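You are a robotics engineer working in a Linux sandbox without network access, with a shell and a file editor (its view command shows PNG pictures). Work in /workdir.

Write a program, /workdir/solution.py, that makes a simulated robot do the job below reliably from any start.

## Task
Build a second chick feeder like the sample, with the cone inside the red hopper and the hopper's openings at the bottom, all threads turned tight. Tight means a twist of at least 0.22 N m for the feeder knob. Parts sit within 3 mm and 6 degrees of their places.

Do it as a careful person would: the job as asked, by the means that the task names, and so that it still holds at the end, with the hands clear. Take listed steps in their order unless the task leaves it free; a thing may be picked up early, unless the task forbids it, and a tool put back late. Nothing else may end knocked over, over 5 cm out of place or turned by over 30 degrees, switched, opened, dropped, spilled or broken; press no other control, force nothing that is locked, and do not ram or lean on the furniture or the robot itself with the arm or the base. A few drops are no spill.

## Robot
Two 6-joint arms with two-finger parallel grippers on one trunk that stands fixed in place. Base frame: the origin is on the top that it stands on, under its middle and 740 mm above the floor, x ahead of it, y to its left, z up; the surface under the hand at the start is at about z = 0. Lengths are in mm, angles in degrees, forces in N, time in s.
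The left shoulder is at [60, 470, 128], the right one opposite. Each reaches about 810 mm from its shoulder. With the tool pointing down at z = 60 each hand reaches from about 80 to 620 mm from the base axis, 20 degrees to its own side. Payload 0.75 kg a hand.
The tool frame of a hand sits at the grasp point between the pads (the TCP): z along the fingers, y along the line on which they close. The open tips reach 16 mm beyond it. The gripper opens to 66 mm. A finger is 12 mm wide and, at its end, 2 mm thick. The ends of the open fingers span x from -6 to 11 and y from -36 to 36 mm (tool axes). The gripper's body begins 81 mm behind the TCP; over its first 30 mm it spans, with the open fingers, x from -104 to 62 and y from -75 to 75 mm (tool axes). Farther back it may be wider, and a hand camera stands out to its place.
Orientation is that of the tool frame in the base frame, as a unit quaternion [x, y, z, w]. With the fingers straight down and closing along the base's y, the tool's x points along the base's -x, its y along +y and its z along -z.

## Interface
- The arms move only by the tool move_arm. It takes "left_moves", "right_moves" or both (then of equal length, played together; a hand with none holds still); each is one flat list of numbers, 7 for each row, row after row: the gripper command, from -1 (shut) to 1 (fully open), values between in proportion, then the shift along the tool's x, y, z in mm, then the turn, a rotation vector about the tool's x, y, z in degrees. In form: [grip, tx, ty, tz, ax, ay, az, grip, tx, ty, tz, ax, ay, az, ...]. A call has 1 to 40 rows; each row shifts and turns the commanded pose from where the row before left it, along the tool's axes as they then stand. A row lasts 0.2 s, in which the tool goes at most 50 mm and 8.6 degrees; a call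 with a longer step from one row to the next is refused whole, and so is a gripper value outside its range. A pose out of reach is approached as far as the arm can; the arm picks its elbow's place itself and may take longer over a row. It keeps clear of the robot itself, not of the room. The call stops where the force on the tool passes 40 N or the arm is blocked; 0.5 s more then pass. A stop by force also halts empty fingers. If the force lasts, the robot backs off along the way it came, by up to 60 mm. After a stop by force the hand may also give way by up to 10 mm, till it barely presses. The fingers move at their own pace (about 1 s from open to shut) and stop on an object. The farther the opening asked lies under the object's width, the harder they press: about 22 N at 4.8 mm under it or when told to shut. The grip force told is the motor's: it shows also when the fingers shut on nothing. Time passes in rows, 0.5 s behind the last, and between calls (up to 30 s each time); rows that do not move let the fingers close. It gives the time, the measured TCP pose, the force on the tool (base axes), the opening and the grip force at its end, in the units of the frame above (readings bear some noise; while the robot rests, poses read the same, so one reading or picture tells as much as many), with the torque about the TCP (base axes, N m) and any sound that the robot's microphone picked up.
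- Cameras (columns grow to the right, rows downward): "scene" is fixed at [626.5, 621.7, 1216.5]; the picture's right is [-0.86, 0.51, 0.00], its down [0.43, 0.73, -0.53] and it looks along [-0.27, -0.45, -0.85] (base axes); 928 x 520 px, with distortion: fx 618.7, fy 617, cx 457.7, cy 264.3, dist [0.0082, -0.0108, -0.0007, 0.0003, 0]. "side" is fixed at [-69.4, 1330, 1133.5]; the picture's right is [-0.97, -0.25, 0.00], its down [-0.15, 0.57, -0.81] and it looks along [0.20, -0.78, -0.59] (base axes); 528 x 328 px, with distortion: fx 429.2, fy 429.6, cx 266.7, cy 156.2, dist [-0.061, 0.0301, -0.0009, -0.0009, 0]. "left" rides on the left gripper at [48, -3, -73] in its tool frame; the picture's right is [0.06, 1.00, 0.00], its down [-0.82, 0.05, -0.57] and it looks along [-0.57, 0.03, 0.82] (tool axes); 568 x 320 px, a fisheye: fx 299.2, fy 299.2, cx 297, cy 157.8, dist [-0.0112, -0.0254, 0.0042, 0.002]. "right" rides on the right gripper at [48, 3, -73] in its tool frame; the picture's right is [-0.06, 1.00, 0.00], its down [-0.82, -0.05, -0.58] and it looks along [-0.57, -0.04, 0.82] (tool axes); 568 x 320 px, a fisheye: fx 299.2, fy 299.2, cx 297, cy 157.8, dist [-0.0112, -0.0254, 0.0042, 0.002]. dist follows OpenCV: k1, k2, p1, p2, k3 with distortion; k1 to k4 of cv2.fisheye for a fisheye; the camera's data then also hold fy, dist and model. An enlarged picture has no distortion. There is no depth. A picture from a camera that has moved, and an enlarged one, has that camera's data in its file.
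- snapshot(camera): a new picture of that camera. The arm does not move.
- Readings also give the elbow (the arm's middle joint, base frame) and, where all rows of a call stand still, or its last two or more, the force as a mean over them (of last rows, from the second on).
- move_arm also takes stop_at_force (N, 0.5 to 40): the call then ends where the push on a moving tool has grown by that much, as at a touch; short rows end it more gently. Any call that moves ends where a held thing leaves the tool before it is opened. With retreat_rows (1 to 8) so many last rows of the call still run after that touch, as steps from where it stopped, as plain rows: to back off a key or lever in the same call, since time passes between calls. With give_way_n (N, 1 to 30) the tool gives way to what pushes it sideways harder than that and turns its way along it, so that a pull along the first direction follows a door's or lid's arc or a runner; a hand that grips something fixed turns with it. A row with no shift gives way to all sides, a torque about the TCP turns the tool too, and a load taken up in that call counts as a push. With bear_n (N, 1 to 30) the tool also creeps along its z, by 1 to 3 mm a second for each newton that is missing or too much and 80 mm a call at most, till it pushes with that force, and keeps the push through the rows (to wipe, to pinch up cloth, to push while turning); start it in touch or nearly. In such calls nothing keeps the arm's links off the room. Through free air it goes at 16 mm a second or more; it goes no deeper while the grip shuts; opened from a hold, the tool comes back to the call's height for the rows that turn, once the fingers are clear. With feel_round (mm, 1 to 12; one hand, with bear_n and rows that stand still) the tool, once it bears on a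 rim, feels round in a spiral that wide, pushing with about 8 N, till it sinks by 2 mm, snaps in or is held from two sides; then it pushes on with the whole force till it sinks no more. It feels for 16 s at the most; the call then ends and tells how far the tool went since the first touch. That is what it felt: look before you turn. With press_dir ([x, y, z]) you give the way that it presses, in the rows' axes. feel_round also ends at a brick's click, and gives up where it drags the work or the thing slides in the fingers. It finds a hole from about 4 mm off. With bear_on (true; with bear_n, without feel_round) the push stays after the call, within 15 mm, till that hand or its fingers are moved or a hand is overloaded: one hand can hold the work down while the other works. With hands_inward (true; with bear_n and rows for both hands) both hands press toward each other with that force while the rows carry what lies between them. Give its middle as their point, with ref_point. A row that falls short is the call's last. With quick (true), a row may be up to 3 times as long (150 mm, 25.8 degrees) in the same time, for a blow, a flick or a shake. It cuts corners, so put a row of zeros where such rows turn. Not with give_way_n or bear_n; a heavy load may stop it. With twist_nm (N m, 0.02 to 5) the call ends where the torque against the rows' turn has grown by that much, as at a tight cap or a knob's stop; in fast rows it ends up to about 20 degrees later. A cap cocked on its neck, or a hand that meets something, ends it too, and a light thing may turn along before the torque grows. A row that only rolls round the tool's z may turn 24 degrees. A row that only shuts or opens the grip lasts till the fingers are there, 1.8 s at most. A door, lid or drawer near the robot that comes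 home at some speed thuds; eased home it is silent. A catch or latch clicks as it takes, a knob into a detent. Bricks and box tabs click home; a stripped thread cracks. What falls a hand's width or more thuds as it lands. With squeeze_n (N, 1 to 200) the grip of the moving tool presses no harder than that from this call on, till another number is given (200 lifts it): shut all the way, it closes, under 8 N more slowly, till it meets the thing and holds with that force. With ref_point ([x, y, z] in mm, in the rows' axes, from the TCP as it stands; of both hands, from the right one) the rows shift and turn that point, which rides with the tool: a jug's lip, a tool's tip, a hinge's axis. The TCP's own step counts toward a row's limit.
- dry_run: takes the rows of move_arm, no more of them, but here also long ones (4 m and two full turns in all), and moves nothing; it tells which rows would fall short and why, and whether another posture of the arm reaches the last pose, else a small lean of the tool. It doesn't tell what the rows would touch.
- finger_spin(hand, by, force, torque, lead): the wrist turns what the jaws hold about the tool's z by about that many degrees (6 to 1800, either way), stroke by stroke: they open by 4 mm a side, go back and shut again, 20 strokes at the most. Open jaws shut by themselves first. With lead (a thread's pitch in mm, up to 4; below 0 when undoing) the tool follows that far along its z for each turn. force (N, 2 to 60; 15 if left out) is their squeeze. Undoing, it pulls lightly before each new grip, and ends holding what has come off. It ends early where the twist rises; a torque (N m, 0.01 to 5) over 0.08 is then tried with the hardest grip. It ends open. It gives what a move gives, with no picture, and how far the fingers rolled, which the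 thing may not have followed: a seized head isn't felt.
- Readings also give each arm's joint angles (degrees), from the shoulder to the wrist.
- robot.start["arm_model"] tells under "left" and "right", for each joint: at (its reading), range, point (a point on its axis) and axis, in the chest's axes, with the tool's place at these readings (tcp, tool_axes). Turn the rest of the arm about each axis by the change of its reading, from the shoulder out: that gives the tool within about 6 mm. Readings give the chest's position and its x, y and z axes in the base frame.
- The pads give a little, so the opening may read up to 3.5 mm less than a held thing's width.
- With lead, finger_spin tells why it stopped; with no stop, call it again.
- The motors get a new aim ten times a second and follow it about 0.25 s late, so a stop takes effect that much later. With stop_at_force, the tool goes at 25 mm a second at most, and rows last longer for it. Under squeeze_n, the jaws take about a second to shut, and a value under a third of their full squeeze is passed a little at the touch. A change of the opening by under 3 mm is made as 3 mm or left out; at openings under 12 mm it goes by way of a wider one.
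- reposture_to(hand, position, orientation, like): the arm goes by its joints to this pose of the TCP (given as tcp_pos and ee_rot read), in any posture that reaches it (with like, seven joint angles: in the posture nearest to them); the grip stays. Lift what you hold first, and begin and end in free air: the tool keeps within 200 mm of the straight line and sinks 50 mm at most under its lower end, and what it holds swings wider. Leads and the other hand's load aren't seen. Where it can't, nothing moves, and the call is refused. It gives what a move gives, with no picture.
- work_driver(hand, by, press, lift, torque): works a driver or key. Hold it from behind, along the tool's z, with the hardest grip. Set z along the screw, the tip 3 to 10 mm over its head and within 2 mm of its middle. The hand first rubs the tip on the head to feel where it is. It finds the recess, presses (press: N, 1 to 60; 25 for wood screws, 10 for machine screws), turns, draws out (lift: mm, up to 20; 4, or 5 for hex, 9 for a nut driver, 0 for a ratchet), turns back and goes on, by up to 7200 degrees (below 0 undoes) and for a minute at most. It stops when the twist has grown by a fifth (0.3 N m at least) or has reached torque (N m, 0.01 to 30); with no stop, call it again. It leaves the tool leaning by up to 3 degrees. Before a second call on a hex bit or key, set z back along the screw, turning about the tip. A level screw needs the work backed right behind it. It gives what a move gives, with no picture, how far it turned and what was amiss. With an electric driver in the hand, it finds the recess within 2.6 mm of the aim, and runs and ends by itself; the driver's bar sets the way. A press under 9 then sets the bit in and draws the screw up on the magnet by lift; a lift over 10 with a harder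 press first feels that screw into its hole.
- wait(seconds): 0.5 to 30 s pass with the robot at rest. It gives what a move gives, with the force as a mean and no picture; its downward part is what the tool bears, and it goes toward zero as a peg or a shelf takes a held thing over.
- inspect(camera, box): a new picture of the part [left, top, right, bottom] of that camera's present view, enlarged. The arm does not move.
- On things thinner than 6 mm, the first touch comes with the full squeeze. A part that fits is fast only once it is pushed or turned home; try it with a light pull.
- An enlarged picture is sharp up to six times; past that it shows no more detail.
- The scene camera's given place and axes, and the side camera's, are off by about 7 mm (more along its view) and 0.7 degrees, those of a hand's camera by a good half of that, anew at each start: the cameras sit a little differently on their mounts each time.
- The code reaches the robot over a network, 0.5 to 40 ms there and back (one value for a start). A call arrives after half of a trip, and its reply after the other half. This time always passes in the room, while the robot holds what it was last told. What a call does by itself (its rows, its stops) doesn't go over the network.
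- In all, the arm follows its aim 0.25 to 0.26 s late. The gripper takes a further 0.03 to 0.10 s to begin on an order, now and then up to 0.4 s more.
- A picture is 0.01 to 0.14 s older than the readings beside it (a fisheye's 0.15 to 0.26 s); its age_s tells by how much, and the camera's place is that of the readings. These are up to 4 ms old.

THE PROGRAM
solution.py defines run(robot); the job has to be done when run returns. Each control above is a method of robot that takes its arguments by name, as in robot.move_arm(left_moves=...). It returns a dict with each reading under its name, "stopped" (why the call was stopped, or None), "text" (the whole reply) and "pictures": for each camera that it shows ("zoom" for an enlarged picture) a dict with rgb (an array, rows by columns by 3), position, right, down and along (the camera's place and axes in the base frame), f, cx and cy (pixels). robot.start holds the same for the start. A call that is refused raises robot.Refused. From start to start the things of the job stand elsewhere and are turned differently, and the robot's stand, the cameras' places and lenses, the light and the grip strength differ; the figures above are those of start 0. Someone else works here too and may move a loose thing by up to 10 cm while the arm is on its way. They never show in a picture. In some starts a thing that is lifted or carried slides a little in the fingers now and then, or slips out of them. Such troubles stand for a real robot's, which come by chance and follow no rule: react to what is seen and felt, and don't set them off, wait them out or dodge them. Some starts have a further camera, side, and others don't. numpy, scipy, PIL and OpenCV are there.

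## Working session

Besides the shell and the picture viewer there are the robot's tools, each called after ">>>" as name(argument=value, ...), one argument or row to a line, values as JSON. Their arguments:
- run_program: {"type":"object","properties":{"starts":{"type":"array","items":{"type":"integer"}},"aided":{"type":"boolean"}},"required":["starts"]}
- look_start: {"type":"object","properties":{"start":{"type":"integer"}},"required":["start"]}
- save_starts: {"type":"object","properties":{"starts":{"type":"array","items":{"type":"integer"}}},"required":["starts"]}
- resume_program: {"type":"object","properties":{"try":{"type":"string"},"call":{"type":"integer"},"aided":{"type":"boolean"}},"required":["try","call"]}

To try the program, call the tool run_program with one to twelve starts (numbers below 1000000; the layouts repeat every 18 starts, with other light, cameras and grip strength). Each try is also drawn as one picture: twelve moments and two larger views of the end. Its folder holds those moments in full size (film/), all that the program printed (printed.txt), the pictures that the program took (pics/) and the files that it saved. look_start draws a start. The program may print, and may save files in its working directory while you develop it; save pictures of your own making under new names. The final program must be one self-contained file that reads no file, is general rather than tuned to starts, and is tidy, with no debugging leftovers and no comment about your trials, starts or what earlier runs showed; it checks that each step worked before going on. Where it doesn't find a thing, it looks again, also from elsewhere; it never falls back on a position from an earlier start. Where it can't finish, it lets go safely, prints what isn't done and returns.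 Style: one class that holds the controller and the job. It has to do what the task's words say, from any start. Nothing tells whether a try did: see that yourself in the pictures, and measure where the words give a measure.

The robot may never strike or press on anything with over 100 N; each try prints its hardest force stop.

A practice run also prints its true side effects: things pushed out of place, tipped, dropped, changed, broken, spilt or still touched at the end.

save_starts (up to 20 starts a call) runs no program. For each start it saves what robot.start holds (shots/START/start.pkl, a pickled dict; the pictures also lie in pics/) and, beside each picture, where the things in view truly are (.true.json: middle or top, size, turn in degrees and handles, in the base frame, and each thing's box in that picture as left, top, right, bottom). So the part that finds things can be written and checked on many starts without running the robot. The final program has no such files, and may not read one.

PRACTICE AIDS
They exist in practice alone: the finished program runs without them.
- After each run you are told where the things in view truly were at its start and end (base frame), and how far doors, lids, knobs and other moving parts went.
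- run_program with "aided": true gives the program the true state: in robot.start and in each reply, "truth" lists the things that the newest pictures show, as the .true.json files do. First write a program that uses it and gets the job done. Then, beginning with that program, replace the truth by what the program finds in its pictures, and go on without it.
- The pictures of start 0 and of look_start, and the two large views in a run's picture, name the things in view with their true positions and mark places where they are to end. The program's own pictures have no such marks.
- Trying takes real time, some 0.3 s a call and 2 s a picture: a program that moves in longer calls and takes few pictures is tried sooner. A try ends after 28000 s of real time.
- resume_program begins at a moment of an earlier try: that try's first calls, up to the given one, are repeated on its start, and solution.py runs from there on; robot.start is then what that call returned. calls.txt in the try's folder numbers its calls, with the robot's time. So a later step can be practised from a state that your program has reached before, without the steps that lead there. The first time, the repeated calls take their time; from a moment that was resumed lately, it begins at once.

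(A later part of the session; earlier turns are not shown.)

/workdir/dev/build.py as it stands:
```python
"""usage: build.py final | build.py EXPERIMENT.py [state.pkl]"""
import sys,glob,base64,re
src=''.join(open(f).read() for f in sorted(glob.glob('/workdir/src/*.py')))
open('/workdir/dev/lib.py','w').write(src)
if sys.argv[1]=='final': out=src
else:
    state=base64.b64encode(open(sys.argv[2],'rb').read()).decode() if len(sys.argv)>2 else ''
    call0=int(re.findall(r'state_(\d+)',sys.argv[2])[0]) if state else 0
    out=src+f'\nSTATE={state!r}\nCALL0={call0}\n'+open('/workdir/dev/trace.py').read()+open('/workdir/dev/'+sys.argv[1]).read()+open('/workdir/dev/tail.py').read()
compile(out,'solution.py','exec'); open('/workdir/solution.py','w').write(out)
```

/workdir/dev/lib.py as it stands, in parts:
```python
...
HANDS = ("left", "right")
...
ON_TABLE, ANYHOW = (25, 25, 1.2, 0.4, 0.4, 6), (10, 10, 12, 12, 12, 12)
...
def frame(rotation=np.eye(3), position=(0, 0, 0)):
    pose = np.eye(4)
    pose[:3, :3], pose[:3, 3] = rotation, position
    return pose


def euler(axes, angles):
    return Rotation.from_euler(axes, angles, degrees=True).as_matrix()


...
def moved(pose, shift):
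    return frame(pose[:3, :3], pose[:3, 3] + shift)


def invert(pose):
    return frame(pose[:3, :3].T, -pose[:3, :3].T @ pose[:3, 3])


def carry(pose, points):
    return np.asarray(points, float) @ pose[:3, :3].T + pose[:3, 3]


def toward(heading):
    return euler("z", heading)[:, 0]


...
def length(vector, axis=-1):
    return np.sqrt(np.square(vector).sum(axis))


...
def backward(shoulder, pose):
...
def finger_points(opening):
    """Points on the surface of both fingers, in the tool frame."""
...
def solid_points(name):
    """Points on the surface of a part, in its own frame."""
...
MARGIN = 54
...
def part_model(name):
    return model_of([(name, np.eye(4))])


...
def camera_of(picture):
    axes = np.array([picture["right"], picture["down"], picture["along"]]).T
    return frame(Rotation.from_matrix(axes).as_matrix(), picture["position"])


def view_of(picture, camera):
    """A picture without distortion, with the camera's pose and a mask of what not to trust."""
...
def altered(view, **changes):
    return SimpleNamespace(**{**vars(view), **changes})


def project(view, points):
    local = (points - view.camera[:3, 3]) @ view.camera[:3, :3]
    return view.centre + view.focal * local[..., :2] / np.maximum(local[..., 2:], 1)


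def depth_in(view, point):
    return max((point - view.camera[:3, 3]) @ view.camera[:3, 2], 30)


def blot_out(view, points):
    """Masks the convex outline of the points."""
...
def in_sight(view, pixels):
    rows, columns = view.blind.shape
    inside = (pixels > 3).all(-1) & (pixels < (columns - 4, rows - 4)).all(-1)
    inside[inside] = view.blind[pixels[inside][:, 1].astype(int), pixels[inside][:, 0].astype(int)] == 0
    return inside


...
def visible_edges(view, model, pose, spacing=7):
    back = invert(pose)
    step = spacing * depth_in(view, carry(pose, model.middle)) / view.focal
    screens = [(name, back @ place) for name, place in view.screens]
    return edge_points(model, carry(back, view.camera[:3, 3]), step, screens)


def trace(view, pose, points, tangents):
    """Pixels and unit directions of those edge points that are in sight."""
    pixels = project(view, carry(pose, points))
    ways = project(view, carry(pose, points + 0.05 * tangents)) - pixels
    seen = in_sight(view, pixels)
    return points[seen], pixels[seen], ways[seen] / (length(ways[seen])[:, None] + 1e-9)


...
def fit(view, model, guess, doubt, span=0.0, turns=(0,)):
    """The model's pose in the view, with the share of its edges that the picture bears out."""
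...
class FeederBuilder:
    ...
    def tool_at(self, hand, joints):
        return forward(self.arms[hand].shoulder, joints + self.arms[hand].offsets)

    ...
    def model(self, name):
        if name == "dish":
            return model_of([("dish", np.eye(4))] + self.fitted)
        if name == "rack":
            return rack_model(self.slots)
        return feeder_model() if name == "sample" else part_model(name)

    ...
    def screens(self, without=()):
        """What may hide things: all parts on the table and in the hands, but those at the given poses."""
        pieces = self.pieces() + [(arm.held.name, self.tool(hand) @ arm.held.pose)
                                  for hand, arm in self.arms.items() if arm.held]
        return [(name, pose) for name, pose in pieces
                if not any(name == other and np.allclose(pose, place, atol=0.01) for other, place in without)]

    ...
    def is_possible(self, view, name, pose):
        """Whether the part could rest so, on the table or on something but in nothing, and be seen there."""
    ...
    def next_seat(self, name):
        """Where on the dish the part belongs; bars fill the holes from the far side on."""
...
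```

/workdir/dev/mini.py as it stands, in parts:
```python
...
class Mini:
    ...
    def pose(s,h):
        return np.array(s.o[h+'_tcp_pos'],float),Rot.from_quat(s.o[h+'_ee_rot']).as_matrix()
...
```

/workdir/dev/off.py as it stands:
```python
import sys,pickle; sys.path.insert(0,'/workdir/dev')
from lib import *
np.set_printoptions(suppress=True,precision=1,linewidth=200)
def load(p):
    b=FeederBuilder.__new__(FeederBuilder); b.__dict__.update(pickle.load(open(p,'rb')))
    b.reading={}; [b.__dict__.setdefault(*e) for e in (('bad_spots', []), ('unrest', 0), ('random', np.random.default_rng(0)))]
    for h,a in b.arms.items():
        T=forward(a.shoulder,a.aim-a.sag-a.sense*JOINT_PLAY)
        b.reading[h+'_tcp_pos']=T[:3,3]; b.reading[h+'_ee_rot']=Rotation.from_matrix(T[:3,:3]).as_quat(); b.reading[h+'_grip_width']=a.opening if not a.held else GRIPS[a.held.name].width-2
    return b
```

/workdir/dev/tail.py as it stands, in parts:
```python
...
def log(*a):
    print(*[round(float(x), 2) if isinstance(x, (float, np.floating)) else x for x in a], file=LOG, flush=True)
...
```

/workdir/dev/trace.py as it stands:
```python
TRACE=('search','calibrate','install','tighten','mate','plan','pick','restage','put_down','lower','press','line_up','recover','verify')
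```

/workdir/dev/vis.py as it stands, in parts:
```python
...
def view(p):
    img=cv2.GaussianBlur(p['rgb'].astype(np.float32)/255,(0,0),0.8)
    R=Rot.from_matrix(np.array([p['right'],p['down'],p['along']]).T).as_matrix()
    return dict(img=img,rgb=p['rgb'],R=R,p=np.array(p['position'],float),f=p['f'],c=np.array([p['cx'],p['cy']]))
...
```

View /workdir/v/m.png

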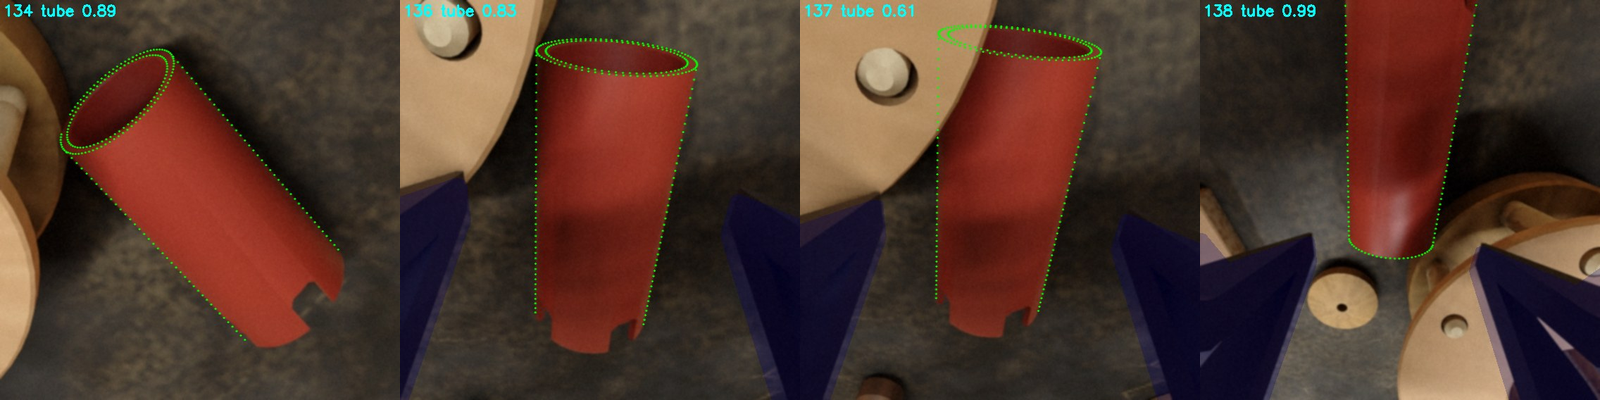

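```bash
cd /workdir && for p in "1 lid" "10 cone" "16 cone" "13 cone"; do set -- $p; echo "== $1"; awk "/DROP $2/{f=1} f" runs/046_start$1/log.txt | grep -vE "is_seated|RAISED mate|TEXT" | head -26 | cut -c1-130 | grep -E "DROP|anyhow|\] find|-> find_f| $2 0"| head -16; done
```

```text
== 1
   DROP lid [248.8 117.  189.3] yaw 72.4 lean 0.3
[515 t779] find lid [  0.   0. 128.]
   fit93 lid 0.70 n255 [249.2 114.6 119.6] yaw 130.4 lean 1.9 d [ 0.6  0.6 -9.8]
   fit94 lid 0.86 n193 [248.7 115.3 120.3] yaw 130.1 lean 2.0 d [ -0.    1.2 -15.1]
   fit96 lid 0.71 n256 [251.  114.1 119.4] yaw 130.4 lean 1.9 d [ 0.4 -0.2 -9.6]
   fit97 lid 0.43 n78 [252.4 116.5 116.6] yaw 130.9 lean 1.5 d [  1.9   2.1 -18.5]
[529 t811] find_fallen left  lid
   anyhow98 lid 1s
   anyhow99 lid 3s [181.  61. 107.] [264.  80. 162.] [217. 150.  46.]
   fit100 lid 0.51 n228 [177.9  55.5  96.8] yaw -0.2 lean 4.7 d [-3.1 -6.3  1.5]
   fit101 lid 0.72 n204 [269.   79.8 153.1] yaw -0.2 lean 1.1 d [ 4.9 -0.2  3. ]
   fit102 lid 0.48 n158 [204.  151.2  46.3] yaw -4.6 lean 85.6 d [-1.4 -0.3  1.4]
   fit103 lid 0.30 n79 [ -58.5 -703.     0.6] yaw 73.8 lean 0.0 d [ 1.5 -9.9  0.6]
   fit104 lid 0.23 n93 [  19.4 -540.     1.9] yaw 72.5 lean 0.1 d [ 40.5 -56.5   1.9]
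   fit105 lid 0.33 n79 [ 403.6 -718.6    1.9] yaw 96.9 lean 0.1 d [ 14.8 -34.5   1.9]
[538 t835] find_fallen right  lid
== 10
   DROP cone [179.7 -18.  187.3] yaw -105.4 lean 0.2
[138 t256] find cone [ 0.  0. 10.]
   fit48 cone 0.13 n135 [191.5 -21.5   0.5] yaw 125.6 lean 1.0 d [ 4.3 -1.5 -9.7]
   fit49 cone 0.25 n99 [178.  -17.7  -1. ] yaw 126.2 lean 3.2 d [-10.9   1.6 -17.2]
   fit51 cone 0.17 n151 [183.4 -21.4  10. ] yaw 125.8 lean 1.1 d [-4.3 -1.6 -0.6]
   fit52 cone 0.19 n129 [183.3 -20.3  10.6] yaw 125.2 lean 6.9 d [-6.9 -0.1 -6.2]
[153 t293] find_fallen right  cone
   anyhow53 cone 1s [140.  12.  18.] [-60.  38.  18.]
   fit54 cone 0.39 n163 [155.9  -0.9  15.9] yaw -31.4 lean 69.9 d [-1.9  0.6  5.9]
   fit55 cone 0.37 n134 [-49.6  19.9  -0.8] yaw -91.8 lean 66.5 d [10.6  4.  -9.3]
   anyhow56 cone 3s [258. 258.  10.] [258. 160.  12.] [143. -34.  16.]
   fit57 cone 0.44 n117 [236.7 254.    6.9] yaw -163.9 lean 73.7 d [ 1.3 -1.3  3.3]
   fit58 cone 0.42 n160 [281.9 157.   15.3] yaw 17.4 lean 106.4 d [ 1.4 -3.3 -3.5]
   fit59 cone 0.32 n96 [156.3 -18.2  14.8] yaw 50.0 lean 98.7 d [ 6.8 -6.8 -4.7]
   fit60 cone 0.22 n171 [41.7 12.3  0.1] yaw -55.9 lean 0.0 d [ -3.  -10.1   0.1]
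[162 t309] find_fallen left  cone
== 16
   DROP cone [187.2  19.3 184. ] yaw -47.5 lean 0.3
[94 t171] find cone [ 0.  0. 10.]
   fit38 cone 0.14 n212 [167.1  -5.   12.5] yaw 143.0 lean 2.2 d [ 3.8 -0.8  1.8]
   fit39 cone 0.27 n151 [167.6  -3.6  27.1] yaw 142.2 lean 4.0 d [ 4.6  1.8 10.5]
   fit41 cone 0.16 n153 [159.3  -6.3   9.8] yaw 143.2 lean 0.5 d [-4.6 -1.2 -0.9]
   fit42 cone 0.27 n111 [168.2  -3.7   9.1] yaw 143.4 lean 4.5 d [ 6.2  2.3 -7.7]
[107 t200] find_fallen left  cone
   anyhow43 cone 1s [-70. -40.  17.] [-21. -51.  14.] [ 162. -147.   16.]
   fit44 cone 0.29 n128 [-50.7 -43.8   1.9] yaw -0.2 lean 57.2 d [-0.5 -4.1 -2.3]
   fit45 cone 0.28 n118 [ -0.2 -54.4 -24.3] yaw -26.8 lean 60.5 d [ -0.2  -4.9 -26.5]
   fit46 cone 0.45 n67 [ 200.3 -153.6    6.5] yaw -101.9 lean 67.8 d [22.8  9.4 -0.7]
   anyhow47 cone 3s [178. -17.  14.] [ 226. -229.   18.] [ 124. -267.   21.]
   fit48 cone 0.55 n133 [193.2 -37.2  15.5] yaw -62.5 lean 99.9 d [ 1.5 -0.7 -2.5]
   fit49 cone 0.33 n116 [ 233.6 -212.3   -1.9] yaw 43.6 lean 67.6 d [-10.7   4.5 -10.4]
   fit50 cone 0.22 n126 [ 141.6 -255.5    8.2] yaw 14.8 lean 72.6 d [-2.7  1.7 -5.5]
   fit51 cone 0.23 n116 [-22.2  32.3   0.2] yaw 25.3 lean 0.1 d [-1.1 -8.1  0.2]
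== 13
   DROP cone [  99.  -123.6  184.9] yaw 107.4 lean 0.8
[138 t262] find cone [ 0.  0. 10.]
   fit45 cone 0.17 n164 [ 139.  -109.6    9.7] yaw 128.1 lean 0.2 d [-0.5  0.1 -0.9]
   fit46 cone 0.34 n115 [ 135.7 -110.4    7.2] yaw 127.5 lean 9.3 d [-7.2  1.3 -9.7]
   fit48 cone 0.12 n224 [ 138.9 -110.4   12.3] yaw 128.3 lean 0.3 d [ 0.3 -0.1  1.3]
   fit49 cone 0.29 n155 [ 135.2 -109.    23.8] yaw 130.2 lean 5.0 d [-5.2  2.6  6.6]
[151 t290] find_fallen right  cone
   anyhow50 cone 0s [-12.  68.  15.]
   fit51 cone 0.47 n140 [-32.2  57.8   5.6] yaw 111.7 lean 80.9 d [ 3.  -3.6 -6.1]
   anyhow52 cone 3s [207. 135.  16.] [202. 111.  31.] [128. -76.  15.]
   fit53 cone 0.75 n136 [183.1 133.9  10. ] yaw -163.9 lean 73.1 d [-0.6 -1.7  0.5]
   fit54 cone 0.59 n102 [177.2 113.3  28.4] yaw -179.8 lean 73.0 d [-1.6  2.   4.3]
   fit55 cone 0.32 n138 [118.2 -92.4  21.6] yaw -123.9 lean 100.0 d [0.9 4.8 2.7]
[158 t306] find_fallen left  cone
   anyhow56 cone 0s
   anyhow57 cone 2s [122. -50.  33.] [ 207. -144.   30.] [ 237. -145.   30.]
```

```bash
cd /workdir && grep -n "DROP" -A16 runs/046_start4/log.txt | grep -E "dish 0" | cut -c1-60; grep -n "DROP cone" -A16 runs/046_start7/log.txt | grep -E "dish 0|find_fallen 0" | cut -c1-80; cat > dev/pics.py <<'E'
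import cv2,numpy as np,sys
run=sys.argv[1]; L=eval(sys.argv[2]); c=int(sys.argv[3]); w=int(sys.argv[4])
def one(s,n):
    im=cv2.imread(f'/workdir/runs/{run}_start{s}/fit{n:03d}.jpg'); k=min(w/im.shape[1],0.85*w/im.shape[0]); im=cv2.resize(im,None,fx=k,fy=k,interpolation=cv2.INTER_AREA)
    o=np.zeros((int(0.85*w)+1,w+1,3),np.uint8); o[:im.shape[0],:im.shape[1]]=im; return o
ims=[one(*e) for e in L]; ims+=[ims[0]*0]*(-len(ims)%c)
cv2.imwrite('/workdir/v/m.png',np.vstack([np.hstack(ims[i:i+c]) for i in range(0,len(ims),c)]))
E
python3 dev/pics.py 046 "[(1,92),(1,95),(10,47),(10,50),(16,37),(16,40),(13,44),(13,47)]" 4 380
```

```text
323-   fit109 bar+cone+dish 0.33 n1018 [218.3 -10.7   0.3] y
76-   fit47 dish 0.83 n543 [322.6  54.1   0.2] yaw 137.1 lean 0.1 d [ 0.1 -0.6  
81-   fit50 dish 0.86 n550 [323.3  55.5   1.1] yaw 137.2 lean 0.2 d [0.7 1.4 0.9
```

View /workdir/v/m.png

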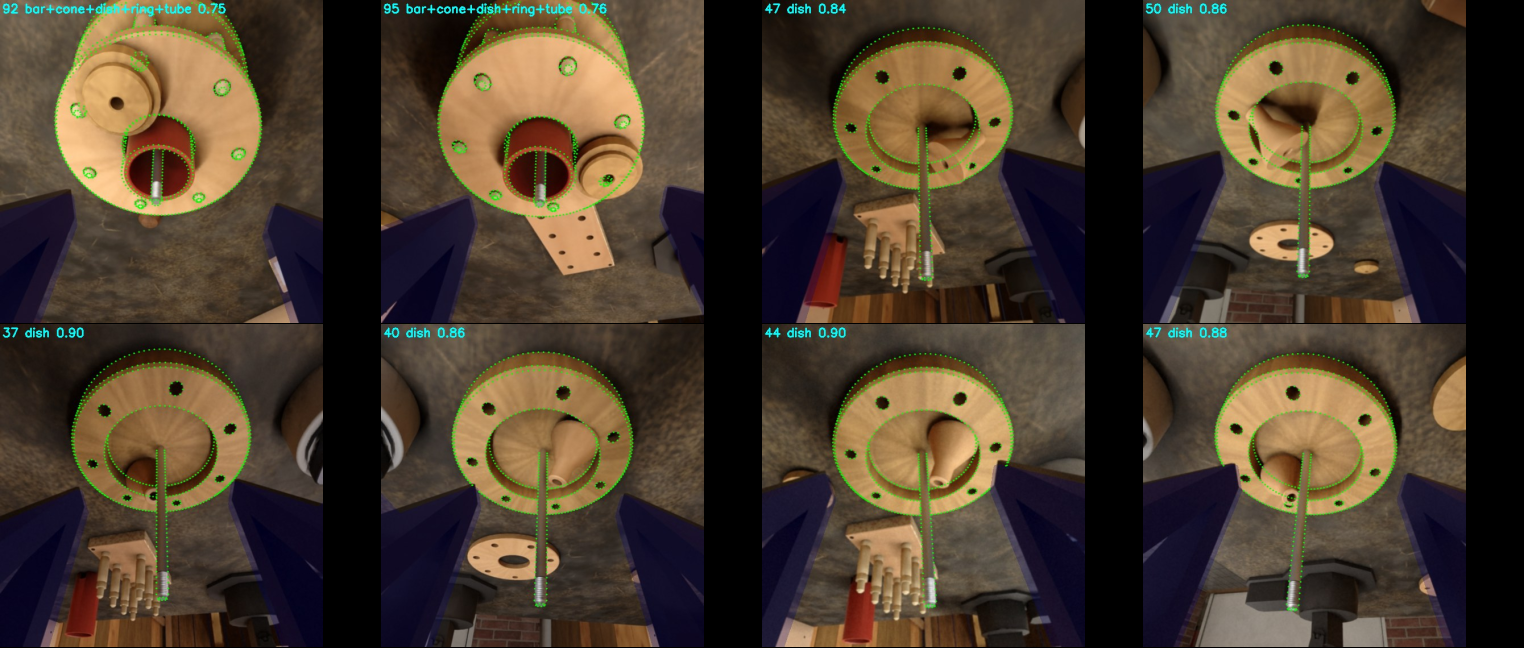

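```bash
cd /workdir && ls runs/046_start16/pics | sed -n '70,84p' | tr '\n' ' '; ls runs/046_start16/pics | wc -l; sed -n 93,100p runs/046_start16/calls.txt | cut -c1-150; f=$(ls runs/046_start16/pics/*zoom*.json | sed -n 40p); echo $f; cat $f | cut -c1-900; du -sh runs; df -h /workdir | tail -1
```

```text
076_zoom.png 077_zoom.json 077_zoom.png 078_zoom.json 078_zoom.png 081_left.json 081_left.png 082_zoom.json 082_zoom.png 083_zoom.json 083_zoom.png 086_left.json 086_left.png 087_zoom.json 087_zoom.png 498
93 169.2 s move_arm
94 171.3 s move_arm
95 177.3 s move_arm
96 183.4 s move_arm
97 183.4 s inspect
98 183.6 s inspect
99 183.8 s inspect
100 189.9 s move_arm
runs/046_start16/pics/127_zoom.json
{"position": [129.7, 131.4, 208.4], "right": [0.9479, 0.3174, -0.0281], "down": [0.2042, -0.5379, 0.818], "along": [0.2445, -0.7811, -0.5746], "f": 419.7, "cx": 294.2, "cy": 346.2, "age_s": 0.219}
3.9G	runs
/dev/vda        252G  5.4G   76G   7% /
```

```bash
cd /workdir/dev && python3 build.py final && cat > ds.py <<'E'
"""dataset of enlarged dish views taken while a part was lost near the feeder"""
from off import *
import glob,re,json,os
def cases(pat='04[16]'):
    out=[]
    for f in sorted(glob.glob(f'/workdir/runs/{pat}_start*/log.txt')):
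        L=open(f).read().split('\n'); d=os.path.dirname(f); seen=set()
        for i,l in enumerate(L):
            m=re.match(r'\[(\d+) t\d+\] look_at_seat (\w+)',l)
            if not m or m[2]=='ring' or not any('between the fingers' in x for x in L[max(0,i-4):i]): continue
            j=next(k for k in range(i+1,len(L)) if re.match(r'\[\d+ t\d+\] (?!is_seated)',L[k]) or not L[k])
            if 'find_fallen' not in L[j] and 'look_at_rack' not in L[j] and 'RAISED' not in L[j-1]: continue
            n0=int(m[1]); n1=int(re.match(r'\[(\d+)',L[j])[1])
            z=[n for n in range(n0+1,n1+1) if os.path.exists(f'{d}/pics/{n:03d}_zoom.png')]
            z=[n for n in z if n-1 not in z][:sum('dish 0' in x for x in L[i:j])]
            out.append((d,n0,m[2],z))
    return out
def views(d,n0,name,z):
    b=load(f'{d}/state_{n0}.pkl'); seat=b.things['dish']@b.next_seat(name)
    for n in z:
        pic=json.load(open(f'{d}/pics/{n:03d}_zoom.json')); pic['rgb']=cv2.imread(f'{d}/pics/{n:03d}_zoom.png')[...,::-1]
        best=None
        for h in HANDS:
            a=b.arms[h]; j=backward(a.shoulder,camera_of(pic)@invert(a.given_mount)); v=view_of(pic,b.tool_at(h,j)@a.mount)
            F=finger_points(a.opening); T=v.camera@invert(a.mount)
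            for side in (F[F[:,1]>0],F[F[:,1]<0]):
                blot_out(v,carry(T,side[side[:,2]>-30])); blot_out(v,carry(T,side[side[:,2]<-25]))
            r=fit(v,b.model('dish'),b.things['dish'],ON_TABLE,12); r.view=v
            r.q=r.score-length(r.pose[:3,3]-b.things['dish'][:3,3])/100
            if best is None or r.q>best.q: best=r
        yield b,best
if __name__=='__main__':
    D=[]
    for c in cases(sys.argv[1]):
        for b,r in views(*c):
            r.view.slopes={}; D.append((os.path.basename(c[0]),c[1],c[2],r)); print(len(D)-1,D[-1][:3],round(r.score,2))
    pickle.dump(D,open(sys.argv[2],'wb'))
E
python3 ds.py '04[16]' ds1.pkl 2>&1 | awk '{printf "%s; ", $0}' | tr -d "'()"; python3 - <<'E'
import sys; sys.path.insert(0,'/workdir/dev')
from off import *
D=pickle.load(open('/workdir/dev/ds1.pkl','rb')); ims=[]
for i,(d,n,name,r) in enumerate(D):
    im=cv2.resize((r.view.image*255).astype(np.uint8)[...,::-1],(200,200),interpolation=cv2.INTER_AREA); cv2.putText(im,f'{i} {name}',(2,14),0,0.5,(255,255,0),1); ims.append(im)
ims+=[ims[0]*0]*(-len(ims)%8)
cv2.imwrite('/workdir/v/m.png',np.vstack([np.hstack(ims[i:i+8]) for i in range(0,len(ims),8)]))
E
```

```text
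0 041_start0, 134, cone 0.85; 1 041_start0, 134, cone 0.83; 2 041_start2, 224, bar 0.73; 3 046_start10, 138, cone 0.91; 4 046_start10, 138, cone 0.0; 5 046_start11, 95, cone 0.0; 6 046_start11, 95, cone 0.0; 7 046_start11, 134, cone 0.67; 8 046_start11, 134, cone 0.67; 9 046_start13, 138, cone 0.0; 10 046_start13, 138, cone 0.0; 11 046_start14, 87, cone 0.0; 12 046_start16, 94, cone 0.0; 13 046_start17, 131, cone 0.0; 14 046_start17, 131, cone 0.0; 15 046_start2, 87, cone 0.0; 16 046_start2, 122, cone 0.91; 17 046_start2, 122, cone 0.62; 18 046_start2, 158, cone 0.77; 19 046_start2, 158, cone 0.0; 20 046_start7, 137, cone 0.91; 21 046_start7, 137, cone 0.91; 22 046_start9, 138, cone 0.0; 23 046_start9, 138, cone 0.0; 
```

View /workdir/v/m.png

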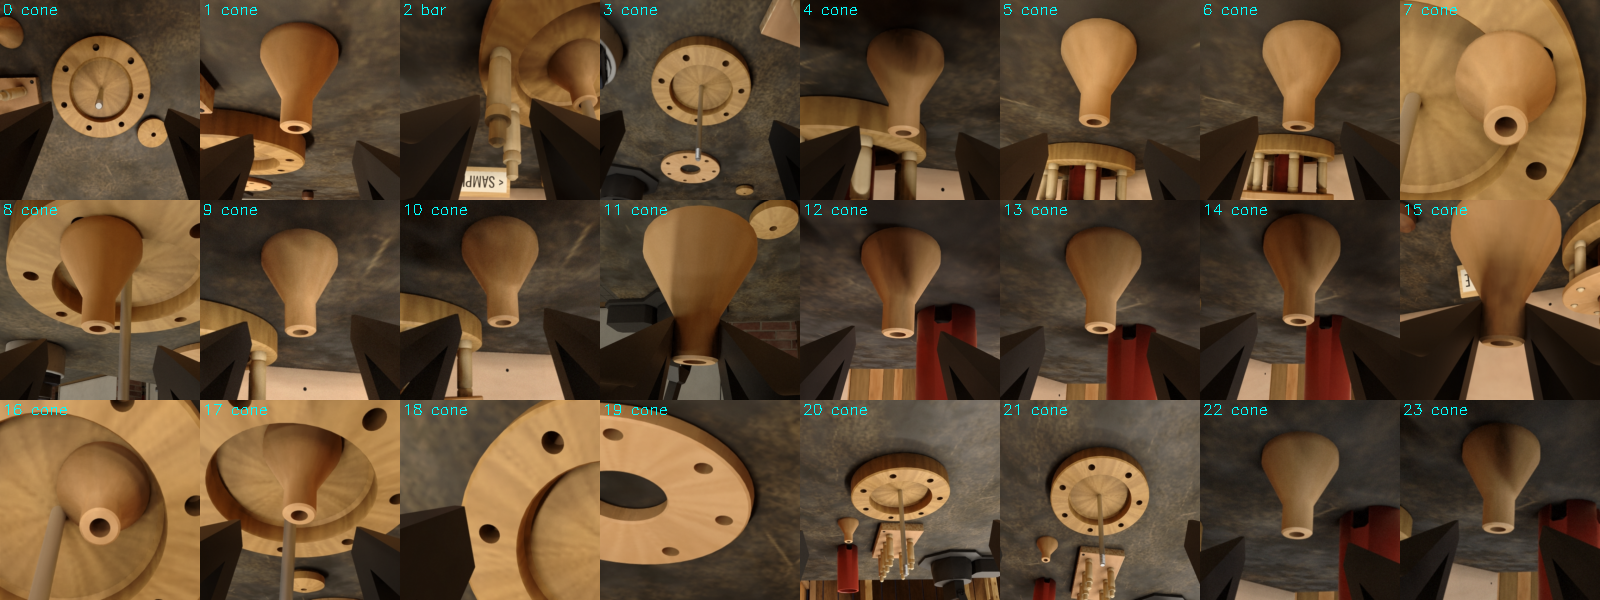

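```bash
cd /workdir/dev && python3 - <<'E'
s=open('ds.py').read()
s=s.replace("z=[n for n in range(n0+1,n1+1) if os.path.exists(f'{d}/pics/{n:03d}_zoom.png')]","""ins=[int(x.split()[0]) for x in open(d+'/calls.txt') if x.split()[-1]=='inspect']; fs=sorted(int(os.path.basename(x).split('_')[0]) for x in glob.glob(d+'/pics/*_zoom.png'))
            z=[n for n in ins if n0<n<=n1]""").replace("out.append((d,n0,m[2],z))","out.append((d,n0,m[2],[fs[ins.index(n)] for n in z]))")
open('ds.py','w').write(s)
E
cat > dsm.py <<'E'
from off import *
D=pickle.load(open(sys.argv[1],'rb')); ims=[]
for i,(d,n,name,r) in enumerate(D):
    im=cv2.resize((r.view.image*255).astype(np.uint8)[...,::-1],(160,160),interpolation=cv2.INTER_AREA); cv2.putText(im,f'{i} {name} {r.score:.2f}',(2,14),0,0.5,(255,255,0),1); ims.append(im)
ims+=[ims[0]*0]*(-len(ims)%10)
cv2.imwrite('/workdir/v/m.png',np.vstack([np.hstack(ims[i:i+10]) for i in range(0,len(ims),10)]))
E
python3 ds.py '04[16]' ds1.pkl 2>&1 | awk '{printf "%s %s%s ", $1,$2,$3}' | tr -d "'()" | sed 's/_start/_/g'; python3 dsm.py ds1.pkl
```

```text
0 041_0,134, 1 041_0,134, 2 041_11,386, 3 041_11,386, 4 041_15,294, 5 041_15,294, 6 041_2,224, 7 041_2,224, 8 041_7,346, 9 041_7,346, 10 046_10,138, 11 046_10,138, 12 046_11,95, 13 046_11,95, 14 046_11,134, 15 046_11,134, 16 046_13,138, 17 046_13,138, 18 046_14,87, 19 046_14,87, 20 046_16,94, 21 046_16,94, 22 046_17,131, 23 046_17,131, 24 046_2,87, 25 046_2,87, 26 046_2,122, 27 046_2,122, 28 046_2,158, 29 046_2,158, 30 046_7,137, 31 046_7,137, 32 046_9,138, 33 046_9,138, 
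```

View /workdir/v/m.png

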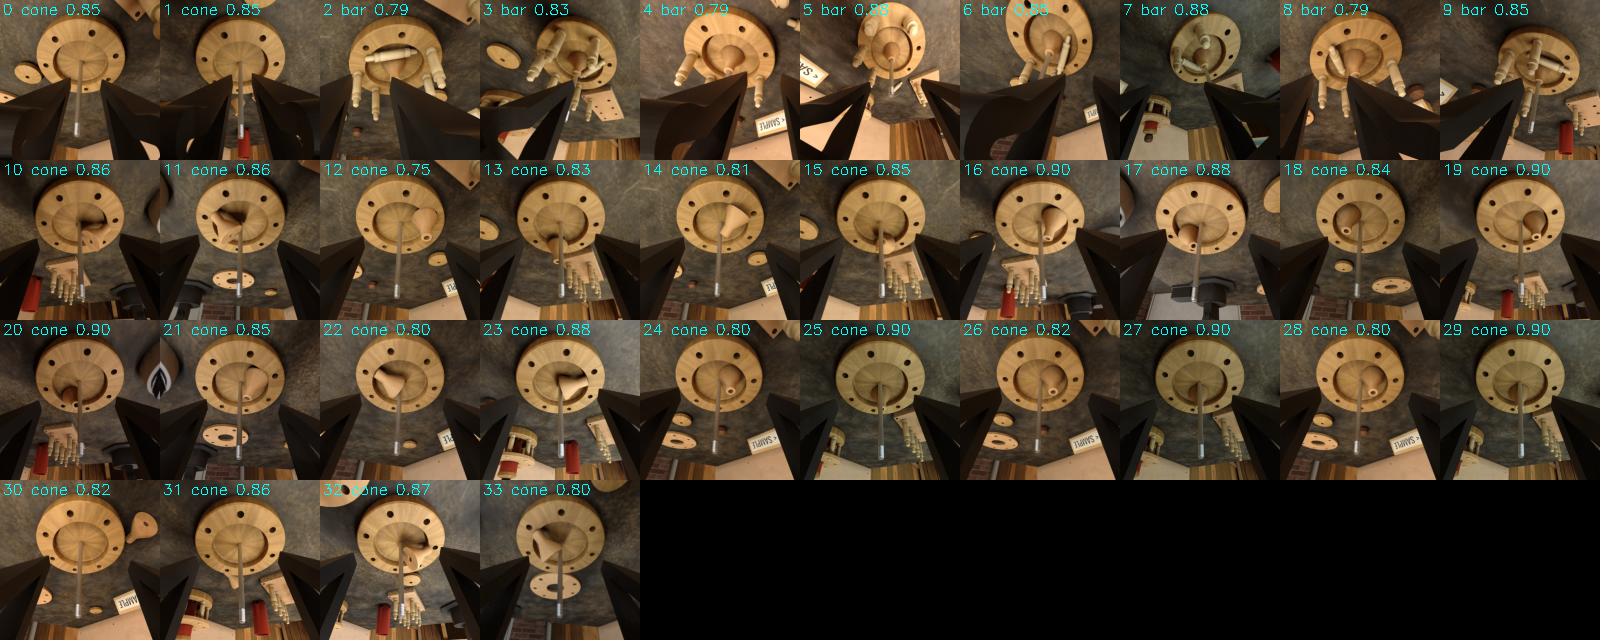

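```bash
cd /workdir/dev && sed -i "s/sum('dish 0' in x for x in L\[i:j\])/sum(bool(re.search(r'fit\\\\d+ \\\\S*dish',x)) for x in L[i:j])/" ds.py && python3 ds.py '04[16]' ds1.pkl 2>&1 | awk '{printf "%s %s%s ", $1,$2,$3}' | tr -d "'()" | sed 's/_start/_/g'; python3 dsm.py ds1.pkl
```

```text
0 041_0,134, 1 041_0,134, 2 041_0,634, 3 041_0,634, 4 041_11,386, 5 041_11,386, 6 041_12,808, 7 041_12,808, 8 041_15,294, 9 041_15,294, 10 041_2,224, 11 041_2,224, 12 041_2,566, 13 041_7,346, 14 041_7,346, 15 046_1,515, 16 046_1,515, 17 046_10,138, 18 046_10,138, 19 046_11,95, 20 046_11,95, 21 046_11,134, 22 046_11,134, 23 046_13,138, 24 046_13,138, 25 046_14,87, 26 046_14,87, 27 046_14,582, 28 046_14,582, 29 046_16,94, 30 046_16,94, 31 046_17,131, 32 046_17,131, 33 046_17,633, 34 046_17,633, 35 046_2,87, 36 046_2,87, 37 046_2,122, 38 046_2,122, 39 046_2,158, 40 046_2,158, 41 046_4,582, 42 046_4,582, 43 046_6,602, 44 046_6,602, 45 046_7,137, 46 046_7,137, 47 046_7,578, 48 046_7,578, 49 046_9,138, 50 046_9,138, 
```

View /workdir/v/m.png

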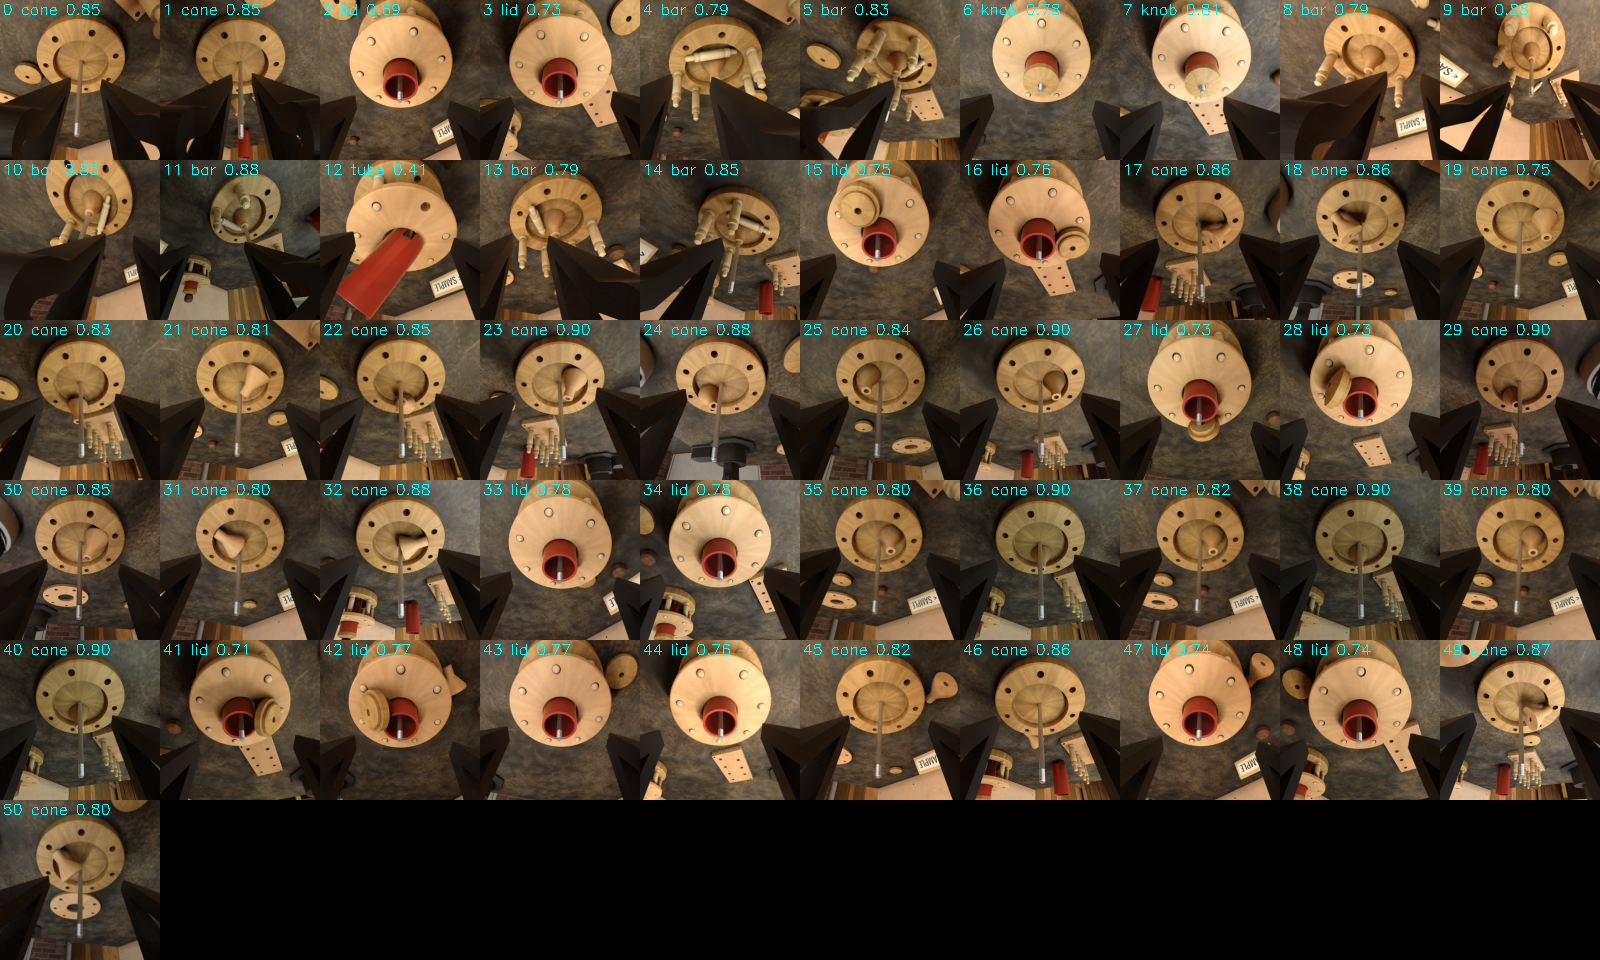

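```bash
cd /workdir/dev && cat > s3.py <<'E'
from off import *
import time, lib
from multiprocessing import Pool
D=pickle.load(open('ds1.pkl','rb'))
POS=[4,5,10,11,12,13,14,15,16,17,18,19,20,21,22,23,24,25,26,28,29,30,31,32,35,36,41,42,45,49,50,43]
LE={"bar":(90,80),"cone":(25,50,80,108,135),"tube":(20,40,70,90),"lid":(30,60,90,120,150,180),"knob":(90,125)}
OPT=eval(sys.argv[1])
def rests_of(name):
    model,poses=part_model(name),[]
    for lean in (0,*LE[name]):
        count=int((48 if name=='bar' else 18)*np.sin(np.radians(lean)))+1
        for yaw in np.linspace(0,360,count,endpoint=False):
            pose=frame(euler("ZY",[yaw,lean]))@frame(position=-model.middle)
            poses.append(moved(pose,(0,0,-carry(pose,solid_points(name))[:,2].min())))
    return poses
def maps(view,shrink):
    if shrink not in view.slopes:
        pre=max(1,shrink//OPT.get('fine',1))
        image,blind=(cv2.resize(l,None,fx=1/pre,fy=1/pre,interpolation=cv2.INTER_AREA) for l in (np.sqrt(view.image+0.004),view.blind))
        a,b=(cv2.Sobel(image,cv2.CV_32F,*o)/8*(blind==0)[...,None] for o in ((1,0),(0,1)))
        out=[]
        for k in range(16):
            c,s=np.cos(k*np.pi/16),np.sin(k*np.pi/16); top=OPT.get('top',0.04)
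            m=np.clip(length(b*c-a*s)-length(a*c+b*s),-top/2,top).astype(np.float32)
            if OPT.get('sup'):
                known=np.zeros(m.shape,np.uint8); px,w=view.known; px=np.round((px[np.abs(w@(c,s))>0.85]+0.5)/pre-0.5).astype(int)
                known[px[:,1].clip(0,m.shape[0]-1),px[:,0].clip(0,m.shape[1]-1)]=1
                m[cv2.dilate(known,np.ones((3,3)))>0]*=OPT.get('keep',0)
            if pre!=shrink: m=cv2.resize(cv2.dilate(m,np.ones((3,3))),None,fx=pre/shrink,fy=pre/shrink,interpolation=cv2.INTER_AREA)
            out.append(np.pad(m,MARGIN))
        view.slopes[shrink]=out
    return view.slopes[shrink]
def shifts_of(view,model,pose,span):
    middle=carry(pose,model.middle); depth=depth_in(view,middle)
    _,pixels,ways=trace(view,pose,*visible_edges(altered(view,screens=[]),model,pose,4*view.focal/depth))
    shrink=max(1,int(span*view.focal/depth/25)); cells=int(span*view.focal/depth/shrink)+1
    M=maps(view,shrink); votes=np.zeros((2*cells+1,)*2,np.float32)
    bins=np.round(np.arctan2(ways[:,1],ways[:,0])*16/np.pi).astype(int)%16
    for (x,y),k in zip((np.round((pixels+0.5)/shrink-0.5).astype(int)+MARGIN).tolist(),bins): votes+=M[k][y-cells:y+cells+1,x-cells:x+cells+1]
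    peaks=np.argwhere(votes==cv2.dilate(votes,np.ones((5,5)))); out=[]
    for y,x in peaks[np.argsort(-votes[tuple(peaks.T)])[:2]]:
        place=middle+view.camera[:3,:2]@(x-cells,y-cells)*shrink*depth/view.focal; ray=place-view.camera[:3,3]
        if ray[2]<-0.25*length(ray): place=place+ray*(middle[2]-place[2])/ray[2]
        out.append((votes[y,x]/(len(pixels)+10),moved(pose,place-middle)))
    return out
def one(i):
    d,n,name,r=D[i]; b=load(f'/workdir/runs/{d}/state_{n}.pkl'); view=r.view; t=time.time()
    if r.score>0.55: b.things['dish']=r.pose
    dish=b.things['dish']; view.screens=[]; view.known=trace(view,dish,*visible_edges(view,b.model('dish'),dish,1.5))[1:]; view.screens=b.screens()
    rings=[(57,102),(115,0)] if len(b.fitted)>8 else [(30,11),(60,24),(115,0)]
    places=np.array([carry(dish,rr*toward(a)+(0,0,z)) for rr,z in rings for a in np.linspace(0,360,int(rr/12)+1,endpoint=False)])
    places=places[in_sight(view,project(view,places))]; model=part_model(name)
    def likeliest(scored,count,apart):
        poses=[]
        for _,pose in sorted(scored,key=lambda e:-e[0])[:150]:
            alike=any(length(carry(pose,model.middle)-carry(o,model.middle))<20 and pose[:3,2]@o[:3,2]>=np.cos(np.radians(apart)) for o in poses)
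            if len(poses)<count and not alike and b.is_possible(view,name,pose): poses.append(pose)
        return poses
    R=rests_of(name); sh=[s for p in places for rest in R for s in shifts_of(view,model,moved(rest,p),OPT.get('span',55))]
    t1=time.time(); res=[fit(view,model,g,ANYHOW) for g in likeliest(sh,12,25)]
    res=[(f.score,k,f.pose) for k,f in enumerate(res) if b.is_possible(view,name,f.pose)]; res.sort(key=lambda e:-e[0])
    im=(view.image*255).astype(np.uint8); c=np.array(im.shape[1::-1])/2
    for s,k,f in res[:1]:
        for p in trace(view,f,*visible_edges(view,model,f,4))[1]: cv2.circle(im,(int(p[0]),int(p[1])),1,(0,255,0),-1)
    h=im.shape[0]; im=cv2.resize(im[:int(h*.75),int(h*.12):int(h*.87)],(200,200),interpolation=cv2.INTER_AREA)
    cv2.putText(im,f'{i} '+' '.join(f'{s:.2f}/{k}' for s,k,f in res[:2]),(2,14),0,0.5,(0,255,255),1)
    return im[...,::-1],(t1-t,time.time()-t1),[(s,k,carry(f,model.middle),f[:3,2]) for s,k,f in res]
if __name__=='__main__':
    with Pool(2) as p: out=p.map(one,POS)
    ims=[o[0] for o in out]; ims+=[ims[0]*0]*(-len(ims)%8)
    cv2.imwrite('/workdir/v/m.png',np.vstack([np.hstack(ims[i:i+8]) for i in range(0,len(ims),8)]))
    print(np.mean([o[1] for o in out],0),' '.join(f'{i}:{o[2][0][0]:.2f}/{o[2][0][1]}' if o[2] else f'{i}:-' for i,o in zip(POS,out)), 'mean',np.mean([o[2][0][0] if o[2] else 0 for o in out]).round(3))
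E
export OMP_NUM_THREADS=1 OPENBLAS_NUM_THREADS=1; for o in "{}" "{'sup':1}" "{'sup':1,'top':0.012}" "{'sup':1,'fine':3,'top':0.012}"; do echo $o; python3 s3.py "$o"; done
```

```text
{}
[1.5 1. ] 4:0.91/0 5:0.76/0 10:0.66/0 11:0.73/8 12:0.71/4 13:0.89/0 14:0.79/9 15:0.92/5 16:0.97/0 17:0.61/11 18:0.71/6 19:0.85/11 20:0.89/3 21:0.84/0 22:0.88/11 23:0.52/1 24:0.78/10 25:0.79/1 26:0.84/0 28:0.47/2 29:0.64/0 30:0.77/3 31:0.70/4 32:0.75/6 35:0.82/1 36:0.63/1 41:0.51/0 42:1.00/2 45:0.92/6 49:0.63/3 50:0.83/0 43:0.97/0 mean 0.772
{'sup':1}
[1.7 1.1] 4:0.91/0 5:0.72/3 10:0.66/0 11:0.71/0 12:0.71/3 13:0.87/2 14:0.84/3 15:0.63/2 16:0.97/3 17:0.57/7 18:0.65/0 19:0.85/1 20:0.89/0 21:0.88/0 22:0.65/6 23:0.83/5 24:0.77/8 25:0.70/2 26:0.82/0 28:0.57/7 29:0.82/6 30:0.77/0 31:0.70/0 32:0.65/2 35:0.66/1 36:0.69/6 41:0.58/8 42:1.00/0 45:0.92/5 49:0.66/11 50:0.83/2 43:0.97/1 mean 0.764
{'sup':1,'top':0.012}
[1.6 1.1] 4:0.95/0 5:0.68/0 10:0.74/10 11:0.71/0 12:0.71/3 13:0.89/0 14:0.78/4 15:0.62/5 16:0.97/4 17:0.51/1 18:0.72/3 19:0.85/1 20:0.89/1 21:0.81/1 22:0.65/4 23:0.69/0 24:0.72/4 25:0.75/5 26:0.82/0 28:0.57/9 29:0.82/4 30:0.68/10 31:0.71/0 32:0.62/1 35:0.66/0 36:0.61/5 41:0.83/5 42:0.84/1 45:0.92/3 49:0.64/4 50:0.85/8 43:0.97/2 mean 0.755
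{'sup':1,'fine':3,'top':0.012}
[3.2 1.1] 4:0.93/0 5:0.85/10 10:0.66/2 11:1.00/0 12:0.71/0 13:0.87/0 14:0.72/4 15:0.68/3 16:0.70/6 17:0.73/7 18:0.68/9 19:0.93/0 20:0.89/0 21:0.81/7 22:0.68/10 23:0.61/3 24:0.78/1 25:0.78/0 26:0.84/0 28:0.65/2 29:0.82/9 30:0.77/0 31:0.72/2 32:0.67/8 35:0.82/0 36:0.63/0 41:0.50/2 42:0.72/0 45:0.93/0 49:0.77/10 50:0.89/7 43:0.97/0 mean 0.773
```

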